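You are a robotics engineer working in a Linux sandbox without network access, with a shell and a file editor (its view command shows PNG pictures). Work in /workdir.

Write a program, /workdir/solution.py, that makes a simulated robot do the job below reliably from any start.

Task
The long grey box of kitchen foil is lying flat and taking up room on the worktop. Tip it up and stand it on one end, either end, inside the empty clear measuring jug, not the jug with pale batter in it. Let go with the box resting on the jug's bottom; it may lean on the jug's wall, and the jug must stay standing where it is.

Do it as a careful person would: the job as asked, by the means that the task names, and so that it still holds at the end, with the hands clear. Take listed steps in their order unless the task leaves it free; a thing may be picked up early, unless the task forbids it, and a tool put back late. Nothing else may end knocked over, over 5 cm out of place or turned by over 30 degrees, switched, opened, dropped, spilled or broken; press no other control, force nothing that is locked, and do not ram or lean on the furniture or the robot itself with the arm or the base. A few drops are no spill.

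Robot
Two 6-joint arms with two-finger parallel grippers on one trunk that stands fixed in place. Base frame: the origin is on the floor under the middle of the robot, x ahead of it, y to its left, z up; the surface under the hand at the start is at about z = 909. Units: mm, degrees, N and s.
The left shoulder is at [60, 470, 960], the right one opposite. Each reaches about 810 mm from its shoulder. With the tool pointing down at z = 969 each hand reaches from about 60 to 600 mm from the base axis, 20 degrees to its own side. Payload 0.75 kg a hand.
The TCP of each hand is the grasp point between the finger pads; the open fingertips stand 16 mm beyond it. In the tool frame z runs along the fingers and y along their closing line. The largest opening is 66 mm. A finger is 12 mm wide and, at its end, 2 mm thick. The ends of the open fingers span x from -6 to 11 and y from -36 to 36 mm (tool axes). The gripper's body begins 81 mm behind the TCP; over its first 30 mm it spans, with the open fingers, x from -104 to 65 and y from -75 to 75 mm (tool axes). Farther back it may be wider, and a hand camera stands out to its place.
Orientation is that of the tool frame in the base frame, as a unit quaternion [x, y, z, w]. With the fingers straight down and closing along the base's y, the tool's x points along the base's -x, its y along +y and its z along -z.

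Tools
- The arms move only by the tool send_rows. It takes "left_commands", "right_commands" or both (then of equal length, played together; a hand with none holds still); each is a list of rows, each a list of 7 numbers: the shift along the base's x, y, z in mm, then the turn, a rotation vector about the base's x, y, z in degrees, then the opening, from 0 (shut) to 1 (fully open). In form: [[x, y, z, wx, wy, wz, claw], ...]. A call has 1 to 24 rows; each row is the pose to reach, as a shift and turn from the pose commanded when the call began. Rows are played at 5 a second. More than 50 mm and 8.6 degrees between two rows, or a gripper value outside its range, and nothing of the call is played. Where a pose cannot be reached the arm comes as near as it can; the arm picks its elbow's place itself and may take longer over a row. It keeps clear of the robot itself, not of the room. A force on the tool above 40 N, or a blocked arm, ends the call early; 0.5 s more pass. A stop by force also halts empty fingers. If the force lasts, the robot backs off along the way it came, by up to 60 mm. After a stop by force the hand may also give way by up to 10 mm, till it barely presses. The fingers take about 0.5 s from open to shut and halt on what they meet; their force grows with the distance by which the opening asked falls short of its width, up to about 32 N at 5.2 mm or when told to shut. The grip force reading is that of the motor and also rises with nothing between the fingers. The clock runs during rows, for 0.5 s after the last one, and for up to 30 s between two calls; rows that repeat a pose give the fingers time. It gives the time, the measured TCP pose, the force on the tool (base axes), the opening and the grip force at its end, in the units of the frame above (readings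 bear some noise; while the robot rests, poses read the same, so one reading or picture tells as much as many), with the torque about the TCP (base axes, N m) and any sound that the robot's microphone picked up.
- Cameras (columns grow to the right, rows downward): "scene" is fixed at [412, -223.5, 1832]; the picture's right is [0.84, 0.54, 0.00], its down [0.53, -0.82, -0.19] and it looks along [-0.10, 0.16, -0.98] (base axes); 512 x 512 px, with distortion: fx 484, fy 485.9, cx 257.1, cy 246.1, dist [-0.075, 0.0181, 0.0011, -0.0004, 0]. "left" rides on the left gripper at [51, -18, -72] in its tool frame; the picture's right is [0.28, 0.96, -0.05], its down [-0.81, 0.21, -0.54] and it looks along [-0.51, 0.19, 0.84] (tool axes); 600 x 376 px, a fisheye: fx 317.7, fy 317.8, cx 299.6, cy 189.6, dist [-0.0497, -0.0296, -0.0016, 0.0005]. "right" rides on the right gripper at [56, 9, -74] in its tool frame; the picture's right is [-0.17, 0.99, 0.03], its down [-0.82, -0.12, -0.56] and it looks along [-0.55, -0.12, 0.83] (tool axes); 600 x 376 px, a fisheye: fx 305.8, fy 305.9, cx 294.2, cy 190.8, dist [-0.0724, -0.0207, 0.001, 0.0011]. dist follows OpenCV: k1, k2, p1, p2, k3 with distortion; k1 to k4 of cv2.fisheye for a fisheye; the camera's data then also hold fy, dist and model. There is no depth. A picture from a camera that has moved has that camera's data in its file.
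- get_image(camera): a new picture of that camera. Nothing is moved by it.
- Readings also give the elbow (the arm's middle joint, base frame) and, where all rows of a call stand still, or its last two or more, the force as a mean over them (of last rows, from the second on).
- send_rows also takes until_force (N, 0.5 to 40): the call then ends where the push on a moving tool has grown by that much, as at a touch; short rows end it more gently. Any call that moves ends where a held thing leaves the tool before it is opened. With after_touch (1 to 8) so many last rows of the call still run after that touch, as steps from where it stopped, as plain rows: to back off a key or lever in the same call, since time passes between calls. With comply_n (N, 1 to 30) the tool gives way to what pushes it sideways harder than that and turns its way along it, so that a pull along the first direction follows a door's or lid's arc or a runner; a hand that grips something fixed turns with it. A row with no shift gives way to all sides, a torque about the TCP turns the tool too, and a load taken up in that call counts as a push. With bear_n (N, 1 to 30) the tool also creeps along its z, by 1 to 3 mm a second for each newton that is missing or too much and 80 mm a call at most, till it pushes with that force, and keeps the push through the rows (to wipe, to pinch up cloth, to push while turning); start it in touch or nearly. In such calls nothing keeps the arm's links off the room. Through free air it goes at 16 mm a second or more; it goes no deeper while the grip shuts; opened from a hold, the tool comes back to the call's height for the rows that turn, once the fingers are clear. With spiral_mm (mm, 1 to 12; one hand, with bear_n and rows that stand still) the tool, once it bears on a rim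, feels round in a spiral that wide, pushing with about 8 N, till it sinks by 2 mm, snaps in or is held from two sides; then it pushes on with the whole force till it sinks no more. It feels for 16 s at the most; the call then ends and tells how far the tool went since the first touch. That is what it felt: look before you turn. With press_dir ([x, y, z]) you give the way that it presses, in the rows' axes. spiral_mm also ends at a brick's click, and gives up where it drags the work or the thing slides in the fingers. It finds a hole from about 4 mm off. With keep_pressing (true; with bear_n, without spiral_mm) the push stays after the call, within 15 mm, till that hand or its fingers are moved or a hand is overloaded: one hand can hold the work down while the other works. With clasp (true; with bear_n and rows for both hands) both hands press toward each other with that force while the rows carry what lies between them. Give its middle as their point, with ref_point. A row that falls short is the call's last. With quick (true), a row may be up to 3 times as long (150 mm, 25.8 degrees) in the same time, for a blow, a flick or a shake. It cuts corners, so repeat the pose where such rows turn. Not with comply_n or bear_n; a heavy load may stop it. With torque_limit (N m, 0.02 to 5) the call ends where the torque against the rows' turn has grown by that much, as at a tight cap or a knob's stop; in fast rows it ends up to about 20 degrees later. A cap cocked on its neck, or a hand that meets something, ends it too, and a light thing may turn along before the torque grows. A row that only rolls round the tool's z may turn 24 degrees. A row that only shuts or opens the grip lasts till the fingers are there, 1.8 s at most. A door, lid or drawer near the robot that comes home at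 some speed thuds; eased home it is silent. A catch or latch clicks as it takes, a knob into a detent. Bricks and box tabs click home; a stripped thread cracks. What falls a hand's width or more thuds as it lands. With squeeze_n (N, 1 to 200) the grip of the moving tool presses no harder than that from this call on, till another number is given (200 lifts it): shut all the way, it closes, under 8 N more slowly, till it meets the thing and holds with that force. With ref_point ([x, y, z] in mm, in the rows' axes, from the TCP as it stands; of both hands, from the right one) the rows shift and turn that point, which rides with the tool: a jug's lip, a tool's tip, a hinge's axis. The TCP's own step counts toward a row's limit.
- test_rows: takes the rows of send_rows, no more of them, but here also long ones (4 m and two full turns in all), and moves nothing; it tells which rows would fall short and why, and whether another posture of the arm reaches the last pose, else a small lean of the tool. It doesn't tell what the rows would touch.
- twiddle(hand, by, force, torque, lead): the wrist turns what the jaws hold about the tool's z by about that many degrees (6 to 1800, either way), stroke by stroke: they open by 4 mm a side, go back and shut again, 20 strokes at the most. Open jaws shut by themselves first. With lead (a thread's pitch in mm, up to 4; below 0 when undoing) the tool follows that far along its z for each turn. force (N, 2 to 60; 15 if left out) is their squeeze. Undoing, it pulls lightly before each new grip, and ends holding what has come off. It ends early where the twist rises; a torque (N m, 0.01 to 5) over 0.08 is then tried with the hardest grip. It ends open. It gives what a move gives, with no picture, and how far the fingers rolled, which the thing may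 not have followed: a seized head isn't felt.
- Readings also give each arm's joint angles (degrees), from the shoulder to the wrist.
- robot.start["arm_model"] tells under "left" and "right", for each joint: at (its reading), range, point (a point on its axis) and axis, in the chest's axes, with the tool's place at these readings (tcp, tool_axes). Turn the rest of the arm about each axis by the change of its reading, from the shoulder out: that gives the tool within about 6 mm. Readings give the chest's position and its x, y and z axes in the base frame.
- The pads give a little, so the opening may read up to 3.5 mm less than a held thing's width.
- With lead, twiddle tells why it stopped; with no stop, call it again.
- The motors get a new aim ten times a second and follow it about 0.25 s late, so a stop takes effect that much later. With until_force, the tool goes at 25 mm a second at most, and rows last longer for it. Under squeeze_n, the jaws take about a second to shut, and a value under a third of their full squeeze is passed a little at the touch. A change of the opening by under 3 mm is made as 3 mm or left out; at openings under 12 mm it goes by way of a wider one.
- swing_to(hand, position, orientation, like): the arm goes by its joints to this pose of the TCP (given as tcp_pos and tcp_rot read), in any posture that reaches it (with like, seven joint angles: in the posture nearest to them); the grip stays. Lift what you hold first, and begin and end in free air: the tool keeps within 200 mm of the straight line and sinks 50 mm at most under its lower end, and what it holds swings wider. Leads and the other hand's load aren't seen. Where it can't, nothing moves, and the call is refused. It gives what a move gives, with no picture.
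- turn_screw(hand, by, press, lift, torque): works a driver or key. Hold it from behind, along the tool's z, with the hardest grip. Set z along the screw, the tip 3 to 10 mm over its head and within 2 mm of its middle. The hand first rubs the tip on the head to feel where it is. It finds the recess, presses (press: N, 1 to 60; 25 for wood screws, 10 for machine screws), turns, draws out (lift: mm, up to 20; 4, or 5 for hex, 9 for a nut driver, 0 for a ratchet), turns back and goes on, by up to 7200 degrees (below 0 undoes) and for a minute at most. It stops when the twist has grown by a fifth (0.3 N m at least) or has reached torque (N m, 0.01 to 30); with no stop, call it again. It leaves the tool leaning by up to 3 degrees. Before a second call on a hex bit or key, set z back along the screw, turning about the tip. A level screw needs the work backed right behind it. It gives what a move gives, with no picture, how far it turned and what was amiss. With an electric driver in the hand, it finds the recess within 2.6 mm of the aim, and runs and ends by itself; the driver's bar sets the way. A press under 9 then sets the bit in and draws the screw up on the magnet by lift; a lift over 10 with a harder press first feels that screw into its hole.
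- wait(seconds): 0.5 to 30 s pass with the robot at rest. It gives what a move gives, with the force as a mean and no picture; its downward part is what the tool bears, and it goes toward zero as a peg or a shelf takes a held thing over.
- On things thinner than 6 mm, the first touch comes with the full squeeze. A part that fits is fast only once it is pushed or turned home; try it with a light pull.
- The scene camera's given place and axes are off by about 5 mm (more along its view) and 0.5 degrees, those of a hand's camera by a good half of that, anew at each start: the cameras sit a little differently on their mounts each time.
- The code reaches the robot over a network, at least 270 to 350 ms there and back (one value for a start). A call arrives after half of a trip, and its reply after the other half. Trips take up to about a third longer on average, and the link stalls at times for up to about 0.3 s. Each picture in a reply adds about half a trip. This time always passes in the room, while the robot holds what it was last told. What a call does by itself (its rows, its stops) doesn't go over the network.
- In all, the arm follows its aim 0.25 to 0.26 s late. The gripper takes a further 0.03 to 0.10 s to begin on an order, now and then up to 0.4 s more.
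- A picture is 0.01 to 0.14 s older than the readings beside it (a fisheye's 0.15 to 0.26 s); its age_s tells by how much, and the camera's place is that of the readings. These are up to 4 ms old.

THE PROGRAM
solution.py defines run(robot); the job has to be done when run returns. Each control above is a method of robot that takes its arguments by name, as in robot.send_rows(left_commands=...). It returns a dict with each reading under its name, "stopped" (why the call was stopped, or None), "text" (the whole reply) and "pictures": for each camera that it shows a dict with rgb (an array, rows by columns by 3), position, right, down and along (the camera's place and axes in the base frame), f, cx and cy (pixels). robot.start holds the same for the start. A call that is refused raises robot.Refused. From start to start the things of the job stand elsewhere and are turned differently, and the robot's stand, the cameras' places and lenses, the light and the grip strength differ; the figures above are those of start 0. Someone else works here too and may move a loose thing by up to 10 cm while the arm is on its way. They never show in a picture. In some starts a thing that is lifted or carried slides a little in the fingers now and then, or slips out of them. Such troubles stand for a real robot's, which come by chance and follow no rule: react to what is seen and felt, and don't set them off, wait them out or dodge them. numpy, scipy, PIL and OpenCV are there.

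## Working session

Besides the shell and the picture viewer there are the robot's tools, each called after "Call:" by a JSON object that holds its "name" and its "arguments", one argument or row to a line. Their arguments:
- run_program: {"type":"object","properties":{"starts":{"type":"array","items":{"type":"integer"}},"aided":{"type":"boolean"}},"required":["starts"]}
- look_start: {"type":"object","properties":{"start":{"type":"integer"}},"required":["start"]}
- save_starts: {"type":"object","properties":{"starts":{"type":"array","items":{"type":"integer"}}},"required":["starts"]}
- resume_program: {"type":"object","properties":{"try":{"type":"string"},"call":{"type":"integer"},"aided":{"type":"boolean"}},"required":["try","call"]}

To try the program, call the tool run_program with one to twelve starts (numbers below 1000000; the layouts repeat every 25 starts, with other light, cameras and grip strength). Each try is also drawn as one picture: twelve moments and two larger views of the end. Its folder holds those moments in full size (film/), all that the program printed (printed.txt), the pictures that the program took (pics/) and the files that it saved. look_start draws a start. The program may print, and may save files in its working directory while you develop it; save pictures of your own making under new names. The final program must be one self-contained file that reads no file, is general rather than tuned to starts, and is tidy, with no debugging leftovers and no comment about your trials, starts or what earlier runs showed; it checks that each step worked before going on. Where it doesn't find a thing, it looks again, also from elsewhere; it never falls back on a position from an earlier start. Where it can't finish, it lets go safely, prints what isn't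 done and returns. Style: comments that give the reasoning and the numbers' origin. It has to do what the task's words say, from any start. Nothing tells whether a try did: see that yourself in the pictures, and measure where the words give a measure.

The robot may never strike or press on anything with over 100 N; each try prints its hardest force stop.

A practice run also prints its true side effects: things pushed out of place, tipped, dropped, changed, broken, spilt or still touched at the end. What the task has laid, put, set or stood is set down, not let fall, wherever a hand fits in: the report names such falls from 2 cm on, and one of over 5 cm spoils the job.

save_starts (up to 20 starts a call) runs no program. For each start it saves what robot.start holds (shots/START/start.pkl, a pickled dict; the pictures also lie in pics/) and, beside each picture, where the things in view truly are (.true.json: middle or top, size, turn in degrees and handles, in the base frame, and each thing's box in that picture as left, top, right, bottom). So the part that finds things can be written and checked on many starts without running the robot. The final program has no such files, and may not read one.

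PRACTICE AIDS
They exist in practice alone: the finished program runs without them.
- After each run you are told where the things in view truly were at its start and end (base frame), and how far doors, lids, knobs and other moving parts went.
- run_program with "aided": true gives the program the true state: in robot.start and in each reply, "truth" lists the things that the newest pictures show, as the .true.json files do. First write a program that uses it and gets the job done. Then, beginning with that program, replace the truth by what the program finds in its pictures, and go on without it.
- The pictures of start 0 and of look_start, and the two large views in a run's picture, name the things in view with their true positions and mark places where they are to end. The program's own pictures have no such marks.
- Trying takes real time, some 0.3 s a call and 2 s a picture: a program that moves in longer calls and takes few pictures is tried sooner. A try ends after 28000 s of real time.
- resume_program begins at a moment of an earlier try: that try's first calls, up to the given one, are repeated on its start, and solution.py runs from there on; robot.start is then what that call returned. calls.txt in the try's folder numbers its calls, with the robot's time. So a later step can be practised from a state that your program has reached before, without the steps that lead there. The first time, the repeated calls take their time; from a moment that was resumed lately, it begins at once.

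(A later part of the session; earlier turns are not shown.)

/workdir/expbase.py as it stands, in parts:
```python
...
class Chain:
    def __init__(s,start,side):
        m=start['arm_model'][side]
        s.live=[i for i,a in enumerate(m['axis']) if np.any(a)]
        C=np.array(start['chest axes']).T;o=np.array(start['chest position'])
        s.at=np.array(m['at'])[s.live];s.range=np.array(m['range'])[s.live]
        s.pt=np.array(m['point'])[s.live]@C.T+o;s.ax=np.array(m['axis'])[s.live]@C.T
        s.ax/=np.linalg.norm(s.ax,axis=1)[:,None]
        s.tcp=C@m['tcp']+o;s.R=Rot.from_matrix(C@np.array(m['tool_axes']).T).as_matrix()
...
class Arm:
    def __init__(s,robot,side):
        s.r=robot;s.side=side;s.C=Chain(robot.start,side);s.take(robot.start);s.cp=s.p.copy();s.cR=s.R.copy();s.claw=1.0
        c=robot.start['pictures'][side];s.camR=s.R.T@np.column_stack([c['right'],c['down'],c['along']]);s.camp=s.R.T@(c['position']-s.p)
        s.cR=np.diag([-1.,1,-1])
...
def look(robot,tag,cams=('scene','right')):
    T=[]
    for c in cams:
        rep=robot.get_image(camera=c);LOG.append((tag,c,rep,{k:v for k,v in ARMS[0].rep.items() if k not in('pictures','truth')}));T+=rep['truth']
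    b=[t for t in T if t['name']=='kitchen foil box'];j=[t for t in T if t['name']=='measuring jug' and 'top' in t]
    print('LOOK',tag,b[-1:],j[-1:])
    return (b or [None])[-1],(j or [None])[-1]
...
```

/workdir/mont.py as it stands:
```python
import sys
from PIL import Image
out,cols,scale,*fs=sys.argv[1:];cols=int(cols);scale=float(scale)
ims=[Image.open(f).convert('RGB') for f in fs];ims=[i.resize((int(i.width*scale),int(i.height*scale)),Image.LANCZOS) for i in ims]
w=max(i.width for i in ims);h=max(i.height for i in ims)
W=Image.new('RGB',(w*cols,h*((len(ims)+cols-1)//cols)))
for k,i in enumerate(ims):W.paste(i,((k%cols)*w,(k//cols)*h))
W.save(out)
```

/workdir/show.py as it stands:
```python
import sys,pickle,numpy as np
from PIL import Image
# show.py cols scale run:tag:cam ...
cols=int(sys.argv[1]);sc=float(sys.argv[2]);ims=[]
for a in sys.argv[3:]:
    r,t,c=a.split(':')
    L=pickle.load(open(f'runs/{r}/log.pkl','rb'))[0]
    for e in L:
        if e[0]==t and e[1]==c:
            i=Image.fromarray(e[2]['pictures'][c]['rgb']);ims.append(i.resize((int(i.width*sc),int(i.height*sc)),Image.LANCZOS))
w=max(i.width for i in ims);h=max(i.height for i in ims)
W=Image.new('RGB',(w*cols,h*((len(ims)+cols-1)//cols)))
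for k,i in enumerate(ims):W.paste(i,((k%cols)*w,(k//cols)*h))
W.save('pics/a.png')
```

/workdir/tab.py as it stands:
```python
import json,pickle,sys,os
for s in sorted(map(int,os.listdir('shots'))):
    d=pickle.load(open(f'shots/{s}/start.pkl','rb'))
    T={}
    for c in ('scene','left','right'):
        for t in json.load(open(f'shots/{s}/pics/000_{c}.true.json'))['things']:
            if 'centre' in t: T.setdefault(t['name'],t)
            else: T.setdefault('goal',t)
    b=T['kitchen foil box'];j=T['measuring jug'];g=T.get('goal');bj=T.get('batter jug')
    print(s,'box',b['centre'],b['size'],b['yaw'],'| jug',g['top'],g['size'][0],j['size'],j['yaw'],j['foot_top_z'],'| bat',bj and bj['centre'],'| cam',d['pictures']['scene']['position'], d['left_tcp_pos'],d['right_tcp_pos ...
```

```bash
cd /workdir
python3 tab.py | awk '$1>=25 && $1<31 || $1>=50 && $1<53' | cut -c1-200
```

```text
25 box [429.0, -262.0, 931.0] [240.0, 45.0, 45.0] 80.0 | jug [422.0, 51.0, 913.0] 72.0 [173.0, 120.0, 145.0] 90.0 [909.0, 1054.0] | bat [591.0, -380.0, 981.0] | cam [ 710.9   -5.6 2114.5] [288.0, 40.0
26 box [491.0, -300.0, 937.0] [240.0, 45.0, 45.0] 85.0 | jug [492.0, -9.0, 918.0] 72.0 [173.0, 120.0, 145.0] 89.0 [914.0, 1059.0] | bat [653.0, -443.0, 987.0] | cam [ 596.6 -128.9 1806.5] [285.7, 54.6
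27 box [426.0, -270.0, 936.0] [240.0, 45.0, 45.0] 71.0 | jug [474.0, 26.0, 918.0] 72.0 [173.0, 120.0, 145.0] 84.0 [914.0, 1059.0] | bat [594.0, -420.0, 986.0] | cam [ 629.3 -443.9 2104. ] [282.5, 65.9
28 box [443.0, -265.0, 930.0] [240.0, 45.0, 45.0] 94.0 | jug [426.0, 36.0, 911.0] 72.0 [173.0, 120.0, 145.0] 91.0 [907.0, 1052.0] | bat [607.0, -389.0, 980.0] | cam [ 583.9 -200.2 1790.2] [288.8, 33.4
29 box [460.0, -142.0, 936.0] [240.0, 45.0, 45.0] 95.0 | jug [444.0, 149.0, 918.0] 72.0 [173.0, 120.0, 145.0] 95.0 [914.0, 1059.0] | bat [654.0, -263.0, 986.0] | cam [ 484.6 -117.8 1807.7] [270.8, 105
30 box [501.0, -170.0, 933.0] [240.0, 45.0, 45.0] 69.0 | jug [512.0, 115.0, 915.0] 72.0 [173.0, 120.0, 145.0] 89.0 [911.0, 1056.0] | bat None | cam [ 646.  -361.7 1975.7] [269.1, 110.1, 1129.2] [314.1
50 box [429.0, -262.0, 931.0] [240.0, 45.0, 45.0] 80.0 | jug [422.0, 51.0, 913.0] 72.0 [173.0, 120.0, 145.0] 90.0 [909.0, 1054.0] | bat [591.0, -380.0, 981.0] | cam [ 558.1  252.  1941.1] [396.2, 470.
51 box [491.0, -300.0, 937.0] [240.0, 45.0, 45.0] 85.0 | jug [492.0, -9.0, 918.0] 72.0 [173.0, 120.0, 145.0] 89.0 [914.0, 1059.0] | bat [653.0, -443.0, 987.0] | cam [ 369.   208.7 1996.2] [396.5, 470.
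52 box [426.0, -270.0, 936.0] [240.0, 45.0, 45.0] 71.0 | jug [474.0, 26.0, 918.0] 72.0 [173.0, 120.0, 145.0] 84.0 [914.0, 1059.0] | bat [594.0, -420.0, 986.0] | cam [ 611.8 -274.4 1772. ] [287.5, 39.6
```

```bash
cd /workdir; mkdir -p parts; cat > parts/p1_base.py <<'E'
"""Stand the kitchen foil box on one end inside the empty measuring jug.

One hand takes the box near an end, tips it up over its other end and lowers it
into the jug.  The scene camera maps the worktop, the working hand's camera
guides the grasp and watches the hold, and the idle hand's camera measures the
box's lower end against the jug's mouth: a tool that is read 2 to 6 degrees
wrong would otherwise use up the 25 mm of play there.

Units are mm, degrees and N.  Places are in the base frame unless said otherwise.
"""
from collections import namedtuple
from itertools import product

import cv2
import numpy as np
from scipy import ndimage
from scipy.spatial.transform import Rotation

UP = np.array([0.0, 0.0, 1.0])

# Nominal sizes of the things.  The fits let them vary by some percent.
BOX_LENGTH, BOX_WIDTH = 240.0, 45.0
Cone = namedtuple("Cone", "foot rim height")     # two radii and the height
JUG = Cone(48.0, 59.0, 145.0)
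TUMBLER = Cone(27.0, 33.0, 98.0)
JUG_FLOOR = 4.0                                  # thickness of the jug's bottom
WORKTOP_GUESS = 910.0                            # the robot's stand varies by 10 mm about it

# The part of the room that the arms reach over: (x from, x to, y from, y to).
AREA = (150.0, 900.0, -750.0, 600.0)


class Trouble(Exception):
    """A step did not work; the text says which."""


# ---------------------------------------------------------------- geometry

def unit(v):
    return v / np.linalg.norm(v, axis=-1, keepdims=True)


def turn(rotvec):
    """Rotation matrix (or a stack of them) of a rotation vector in degrees."""
    return Rotation.from_rotvec(rotvec, degrees=True).as_matrix()


def turn_of(matrix):
    return Rotation.from_matrix(matrix).as_rotvec(degrees=True)


def heading(degrees):
    a = np.radians(degrees)
    return np.stack([np.cos(a), np.sin(a), np.zeros_like(a)], axis=-1)


def bearing(v):
    return np.degrees(np.arctan2(v[..., 1], v[..., 0]))


def pose(place=(0, 0, 0), axes=np.eye(3)):
    """4 x 4 matrix of a frame; stacks of places or axes give a stack."""
    place = np.asarray(place, float)
    T = np.zeros(np.broadcast_shapes(place.shape[:-1], axes.shape[:-2]) + (4, 4))
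    T[..., :3, :3], T[..., :3, 3], T[..., 3, 3] = axes, place, 1
    return T


def about(point, rotvec):
    """The motion that turns by a rotation vector about a point."""
    return pose(point, turn(rotvec)) @ pose(-np.asarray(point, float))


def carry(T, points):
    """Points (n, 3) of a frame, or of each of a stack of frames, in its parent."""
    return points @ np.swapaxes(T[..., :3, :3], -1, -2) + T[..., None, :3, 3]


def apart(A, B):
    """Distance and angle between two poses."""
    return (np.linalg.norm(A[:3, 3] - B[:3, 3]),
            np.linalg.norm(turn_of(A[:3, :3] @ B[:3, :3].T)))


def straight(A, B, mm, degrees):
    """Poses from A (left out) to B, no more than the given steps apart."""
    far, angle = apart(A, B)
    count = max(1, int(np.ceil(max(far / mm, angle / degrees))))
    share = np.arange(1, count + 1)[:, None] / count
    return pose(A[:3, 3] + share * (B[:3, 3] - A[:3, 3]),
                turn(share * turn_of(B[:3, :3] @ A[:3, :3].T)) @ A[:3, :3])


def lattice(*ticks):
    return np.array(list(product(*ticks)), float)


# ---------------------------------------------------------------- cameras

class View:
    """One picture with the model of its camera."""

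    def __init__(self, shot):
        self.rgb = np.asarray(shot["rgb"], np.float32)
        axes = np.column_stack([shot["right"], shot["down"], shot["along"]])
        self.pose = pose(shot["position"], Rotation.from_matrix(axes).as_matrix())
        self.focal = np.array([shot["f"], shot.get("fy", shot["f"])])
        self.centre = np.array([shot["cx"], shot["cy"]])
        self.dist = np.asarray(shot.get("dist", np.zeros(5)), float)
        self.fisheye = shot.get("model") == "fisheye"
        # In logarithms, exposure and colour cast are mere offsets.  The 12 grey
        # levels that are added keep the grain of dark parts from blowing up.
        self.log = np.log(self.rgb + 12)

    @property
    def eye(self):
        return self.pose[:3, 3]

    def project(self, points):
        """Pixels of points; those outside the lens's field land far off the picture."""
        local = (points - self.eye) @ self.pose[:3, :3]
        x, y, z = local[..., 0], local[..., 1], local[..., 2]
        if self.fisheye:
            k1, k2, k3, k4 = self.dist[:4]
            radius = np.hypot(x, y) + 1e-9
            angle = np.arctan2(radius, z)
            s = angle * angle
            gain = angle * (1 + s * (k1 + s * (k2 + s * (k3 + s * k4)))) / radius
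            u, v, seen = x * gain, y * gain, angle < 1.0     # the image circle ends there
        else:
            k1, k2, p1, p2, k3 = self.dist
            x, y = x / np.maximum(z, 1), y / np.maximum(z, 1)
            s = x * x + y * y
            gain = 1 + s * (k1 + s * (k2 + s * k3))
            u = x * gain + 2 * p1 * x * y + p2 * (s + 2 * x * x)
            v = y * gain + 2 * p2 * x * y + p1 * (s + 2 * y * y)
            seen = s < 2                                     # the polynomial folds back beyond
        return np.where(seen[..., None], np.stack([u, v], -1) * self.focal + self.centre, -1e4)

    def shows(self, pixels):
        rows, columns = self.rgb.shape[:2]
        return np.all((pixels >= 2) & (pixels <= (columns - 3, rows - 3)), axis=-1)


def sample(image, pixels):
    """An image's values at a two-dimensional array of pixels."""
    return cv2.remap(image, pixels.astype(np.float32), None, cv2.INTER_LINEAR,
                     borderMode=cv2.BORDER_REPLICATE)


def level_grid(z, step, area=AREA):
    """Points of a level plane, indexed by x, then y."""
    x, y = np.meshgrid(np.arange(area[0], area[1], step), np.arange(area[2], area[3], step),
                       indexing="ij")
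    return np.stack([x, y, np.full_like(x, z)], axis=-1)

E
cat > dev.py <<'E'
import glob,json,pickle,os,time,sys
for f in sorted(glob.glob('/workdir/parts/p*.py')): exec(compile(open(f).read(),f,'exec'))
np.set_printoptions(precision=1,suppress=True,linewidth=200)
SH=sorted(map(int,os.listdir('/workdir/shots')))
def shot(s):
    d=pickle.load(open(f'/workdir/shots/{s}/start.pkl','rb'));T={}
    for k in [k for k in SH if k%25==s%25]:
      for c in ('scene','left','right'):
        for t in json.load(open(f'/workdir/shots/{k}/pics/000_{c}.true.json'))['things']:
            n=t['name'] if 'centre' in t else 'goal'
            if n in T and T[n].get('centre')!=t.get('centre') and 'orange' in n: n+='2'
            T.setdefault(n,t)
    return d,T
def axis_of(t):
    c=np.array(t['centre']);c[2]=t['foot_top_z'][0]
    return c-heading(float(t['yaw']))*14.5 if 'jug' in t['name'] else c
def tile(ims,cols,name='a'):
    h=max(i.shape[0] for i in ims);w=max(i.shape[1] for i in ims);W=np.zeros((h*((len(ims)+cols-1)//cols),w*cols,3),np.uint8)
    for k,i in enumerate(ims):
        if i.ndim==2:i=np.dstack([i]*3)
        W[k//cols*h:k//cols*h+i.shape[0],k%cols*w:k%cols*w+i.shape[1]]=np.clip(i,0,255)
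    cv2.imwrite(f'/workdir/pics/{name}.png',W[...,::-1])
E
cat > t1.py <<'E'
from dev import *
A=[];B=[]
for s in SH:
    d,T=shot(s);v=View(d['pictures']['scene'])
    for n,L in (('measuring jug',A),('batter jug',B)):
        c=axis_of(T[n]);g=level_grid(c[2]+70,1.5,(c[0]-105,c[0]+105,c[1]-105,c[1]+105));px=v.project(g)
        im=sample(v.rgb,px)*v.shows(px)[...,None];im=np.ascontiguousarray(im).astype(np.uint8);cv2.putText(im,str(s),(2,12),0,.4,(0,0,255))
        if L is A or v.shows(px)[70,70]:L.append(im)
tile(A+B,12)
E
python3 t1.py
```

```text
(no output)
```

View /workdir/pics/a.png

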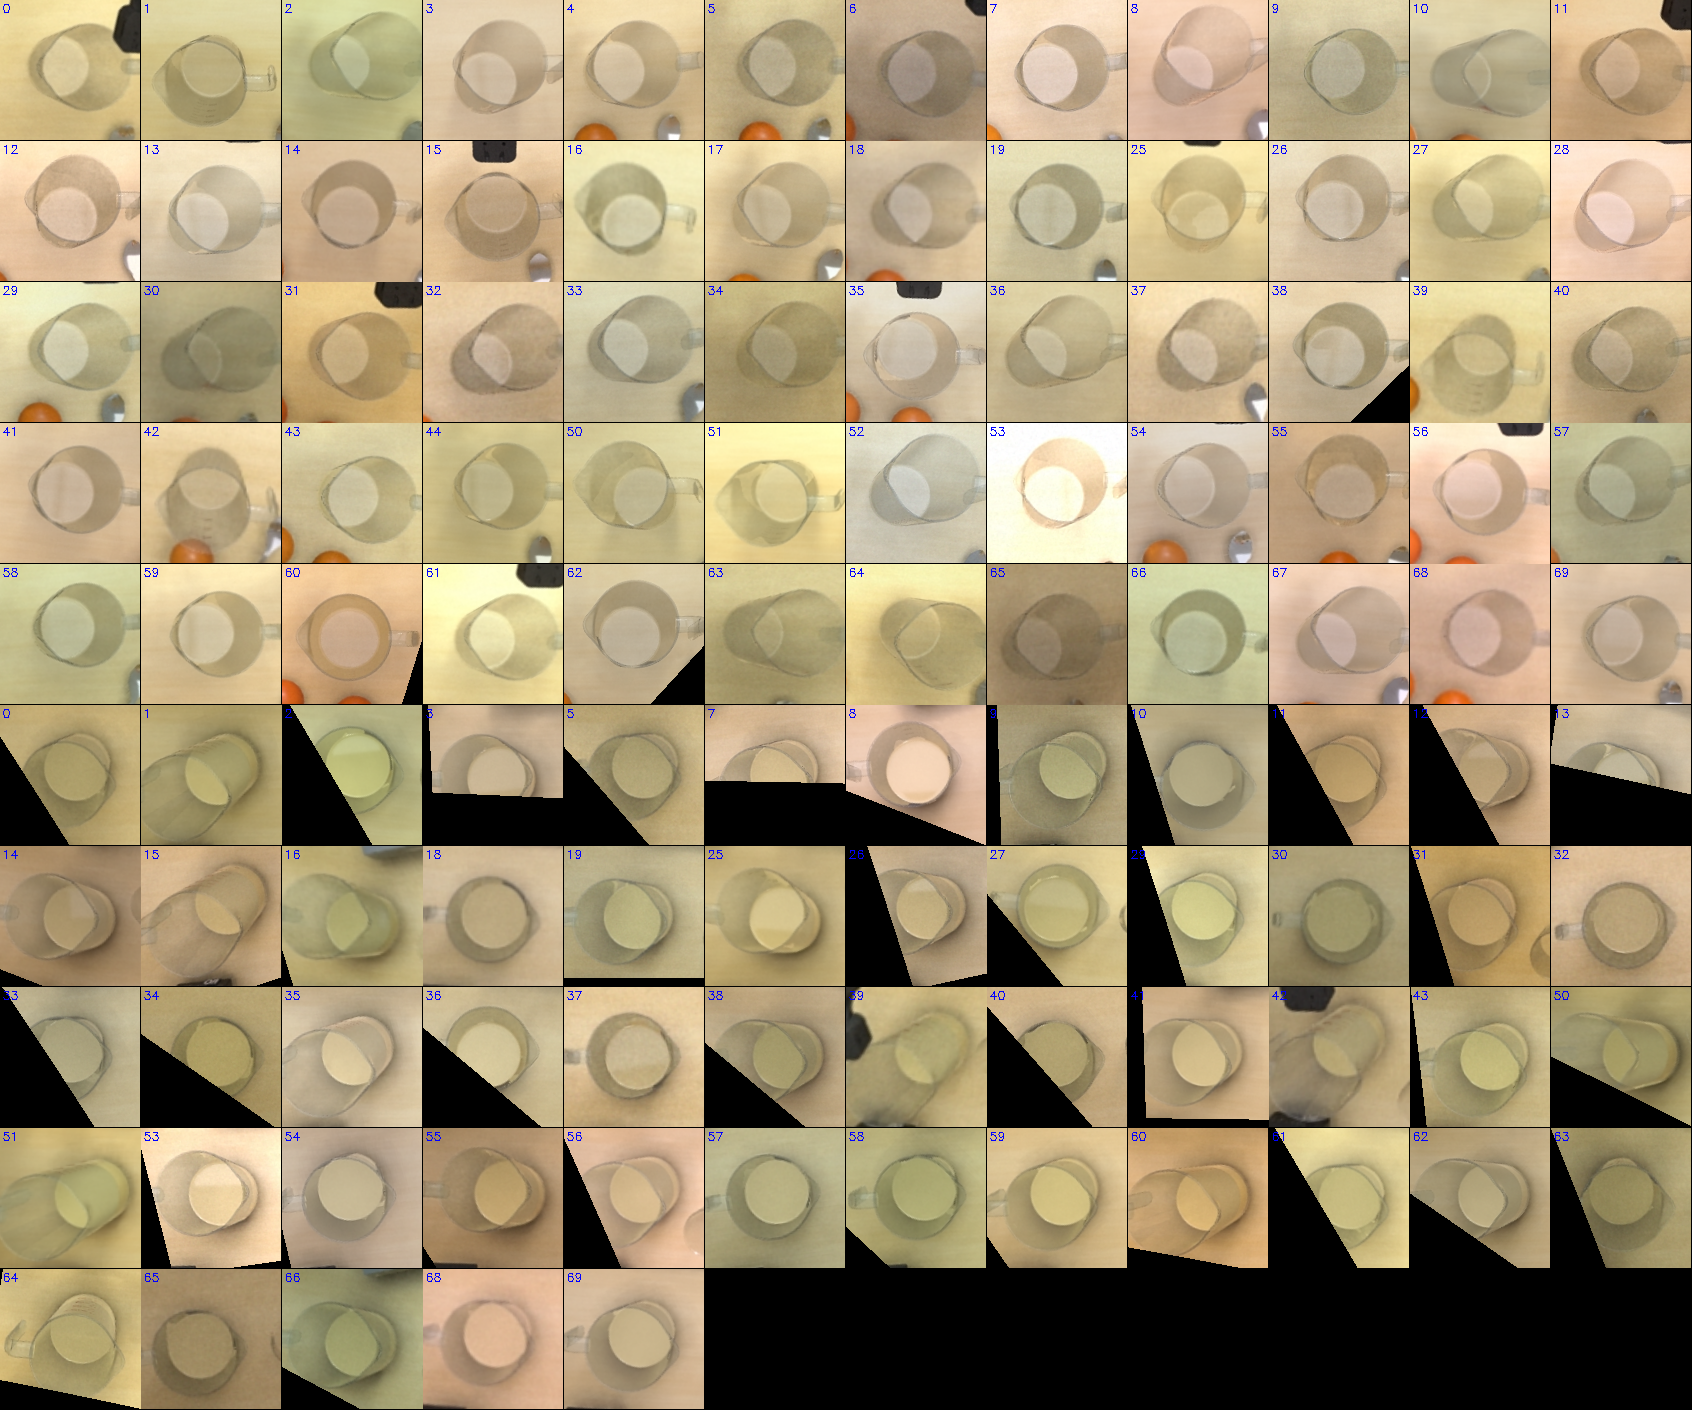

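```bash
cd /workdir; cat > t2.py <<'E'
from dev import *
from scipy.optimize import minimize
def field(v):
    g=v.log.mean(2);gx=ndimage.gaussian_filter(g,.8,order=(0,1));gy=ndimage.gaussian_filter(g,.8,order=(1,0))
    m=gx*gx+gy*gy;n=m+4*np.median(m);return np.dstack([(gx*gx-gy*gy)/n,2*gx*gy/n,gx/np.sqrt(n),gy/np.sqrt(n)]).astype(np.float32)
a=np.arange(0,360,5.);H=heading(a);TT=heading(a+90)
def ring(v,F,c,r,h,signed=False):
    p=c[...,None,:]+np.asarray(r)[...,None,None]*H+np.asarray(h)[...,None,None]*UP
    p=p.reshape(-1,len(a),3);u=v.project(p);t=unit(v.project(p+TT)-u);f=sample(F,u)
    if signed: n=unit(v.project(p+H)-u);return (f[...,2]*n[...,0]+f[...,3]*n[...,1]).mean(-1)
    return (f[...,0]*(t[...,1]**2-t[...,0]**2)-2*f[...,1]*t[...,0]*t[...,1]).mean(-1)
R,Hh=np.meshgrid(np.arange(20,70,.5),np.arange(-20,180,2.5));out={};E=[]
for s in SH:
    d,T=shot(s);v=View(d['pictures']['scene']);F=field(v)
    for n,rs in (('measuring jug',((58,143),(43,4))),('batter jug',((58,143),(48,45))),('tumbler',((33,96),(25,8)))):
        c=axis_of(T[n])
        if not v.shows(v.project(c+UP*140+H*50)).all():continue
        L=lattice(np.arange(-24,25,1.5),np.arange(-24,25,1.5),[0])
        for k in range(2):
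            sc=sum(ring(v,F,c+L,r+dr,h) for r,h in rs for dr in (-1,1));c=c+L[sc.argmax()];L=L/10
        if n[0]=='m':E.append(c-axis_of(T[n]))
        out.setdefault(n,[]).append([ring(v,F,c,R,Hh,sg).reshape(R.shape) for sg in (0,1)])
ims=[]
for n in out:
    m=np.mean(out[n],0);print(n,len(out[n]))
    for k in (0,1):
      mm=abs(m[k]);pk=np.argwhere((mm==ndimage.maximum_filter(mm,5))&(mm>.2))
      print([(float(R[i,j]),float(Hh[i,j]),round(float(m[k][i,j]),2)) for i,j in pk])
print(np.std(E,0),np.abs(E).max(0))
print({tuple(shot(s)[1]['tumbler']['size']) for s in range(20)},{tuple(shot(s)[1]['stock cubes box']['size']) for s in range(20)})
al={}
for s in range(20):
    T=shot(s)[1];b=np.array(T['kitchen foil box']['centre'])
    for n,t in T.items():
        if 'centre' in t and 'foot_top_z' in t:al.setdefault(n,[]).append(np.r_[np.array(t['centre'][:2])-b[:2],t['size']])
for n in al:print(n,len(al[n]),np.min(al[n],0)[:2],np.max(al[n],0))
E
python3 t2.py
```

```text
measuring jug 60
[(49.0, -2.5, 0.53), (59.0, 142.5, 0.59)]
[(44.0, 27.5, -0.34), (55.5, 27.5, 0.31), (61.5, 130.0, 0.5), (52.5, 162.5, 0.29)]
tumbler 50
[(26.0, 5.0, 0.65), (34.0, 95.0, 0.66)]
[(24.0, 17.5, -0.43), (32.5, 22.5, 0.31), (33.5, 32.5, 0.31), (36.0, 82.5, 0.63), (29.0, 85.0, -0.28)]
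batter jug 32
[(55.5, 7.5, 0.5), (52.0, 25.0, 0.59), (49.5, 40.0, 0.7), (63.5, 70.0, 0.32), (65.5, 75.0, 0.32), (62.5, 95.0, 0.31), (59.0, 145.0, 0.57)]
[(51.5, 27.5, -0.62), (65.0, 32.5, 0.5), (48.5, 45.0, -0.54), (69.5, 77.5, 0.37), (62.5, 132.5, 0.5), (55.5, 140.0, -0.25)]
[5.8 5.5 0. ] [14.7 15.3  0. ]
{(71.0, 67.0, 98.0), (68.0, 65.0, 100.0), (71.0, 68.0, 100.0), (67.0, 64.0, 106.0), (65.0, 62.0, 94.0), (70.0, 66.0, 97.0), (66.0, 62.0, 103.0), (71.0, 67.0, 97.0), (75.0, 71.0, 100.0), (71.0, 68.0, 105.0), (69.0, 66.0, 93.0), (69.0, 66.0, 96.0), (73.0, 70.0, 96.0), (70.0, 66.0, 96.0), (66.0, 63.0, 107.0), (72.0, 69.0, 100.0), (65.0, 62.0, 95.0), (70.0, 67.0, 94.0), (67.0, 63.0, 96.0)} {(70.0, 35.0, 50.0)}
kitchen foil box 20 [0. 0.] [  0.   0. 240.  45.  45.]
measuring jug 20 [-32. 299.] [ 49. 329. 173. 120. 145.]
tumbler 20 [97. -4.] [225. 107.  75.  71. 107.]
dessert spoon 18 [109. 352.] [247. 442.  37. 180.  13.]
orange half 20 [ 83. 128.] [203. 309.  72.  72.  35.]
orange half2 17 [130. 130.] [244. 311.  72.  72.  35.]
stock cubes box 20 [ -41. -266.] [  51. -226.   70.   35.   50.]
batter jug 20 [ 150. -150.] [ 195. -102.  173.  120.  145.]
rice bowl 13 [ 48. 501.] [220. 555. 120. 114.  51.]
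cereal bowl 6 [184. 666.] [300. 702. 150. 143.  63.]
side plate 2 [ 186. -420.] [ 193. -413.  200.  190.   24.]
empty drink can 8 [-373. -666.] [-209. -598.   70.   70.  124.]
strawberry 5 [ 111. -618.] [ 185. -582.   35.   31.   30.]
saucer 5 [ 135. -629.] [ 209. -591.  140.  133.   23.]
bread bin 5 [-287. -929.] [-170. -879.  401.  276.  195.]
ground coffee pot 1 [-606. -683.] [-606. -683.   86.   86.   45.]
```

```bash
cd /workdir; cat > t3.py <<'E'
from dev import *
rows=[]
for s in SH:
    d,T=shot(s);v=View(d['pictures']['scene'])
    g=level_grid(910,6,(350,700,-450,250));px=v.project(g);L=sample(v.log,px)[v.shows(px)];t=np.median(L,0)
    b=T['kitchen foil box'];u=heading(float(b['yaw']));w=np.cross(UP,u)
    P=np.array(b['centre'])+UP*22.5+lattice([-105,-100,100,105],[-8,0,8])@np.array([u,w]);bl=np.median(sample(v.log,v.project(P)[None])[0],0)
    bb=L[:,2]-L[:,0]
    def disc(n,h):
        c=axis_of(T[n]);P=c+UP*h+heading(np.arange(0,360,10.))*np.array([10,20,30])[:,None,None];Q=c+UP*50+heading(np.arange(0,360,10.))*np.array([85,95,105])[:,None,None]
        if not v.shows(v.project(P)).all():return [np.nan]*2
        x=np.median(sample(v.log,v.project(P)).reshape(-1,3),0)-np.median(sample(v.log,v.project(Q))[v.shows(v.project(Q))],0)
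        return [x[2]-x[0],x[2]-x[1]]
    rows.append([*np.exp(t)-12,*np.exp(bl)-12,np.median(bb),*(np.percentile(bb,[25,75])-np.median(bb)),bl[2]-bl[0]-np.median(bb),bl.mean()-t.mean(),*disc('measuring jug',4),*disc('batter jug',40)])
np.set_printoptions(precision=2);print(np.nanpercentile(rows,[0,10,50,90,100],axis=0))
E
python3 t3.py; python3 mont.py pics/a.png 4 0.8 shots/{53,30,42,39,65,52,25,64}/pics/000_scene.png;  python3 mont.py pics/b.png 8 0.36 shots/{?,1?,[23]?,4?}/pics/000_right.png
```

```text
[[159.6  138.53 103.12  93.85  92.17  83.39  -0.56  -0.09   0.02   0.2   -0.59   0.01  -0.    -0.09  -0.11]
 [182.7  159.98 122.63 131.4  128.16 130.05  -0.41  -0.04   0.02   0.31  -0.22   0.03   0.02  -0.06  -0.09]
 [205.3  183.15 143.36 149.94 151.34 152.24  -0.32  -0.03   0.04   0.35  -0.13   0.08   0.05  -0.01  -0.04]
 [225.64 199.36 162.82 167.47 170.69 180.15  -0.24  -0.02   0.05   0.4   -0.05   0.11   0.08   0.04   0.  ]
 [253.47 240.45 202.27 202.92 199.75 211.64  -0.12  -0.02   0.08   0.46  -0.02   0.16   0.11   0.08   0.07]]
```

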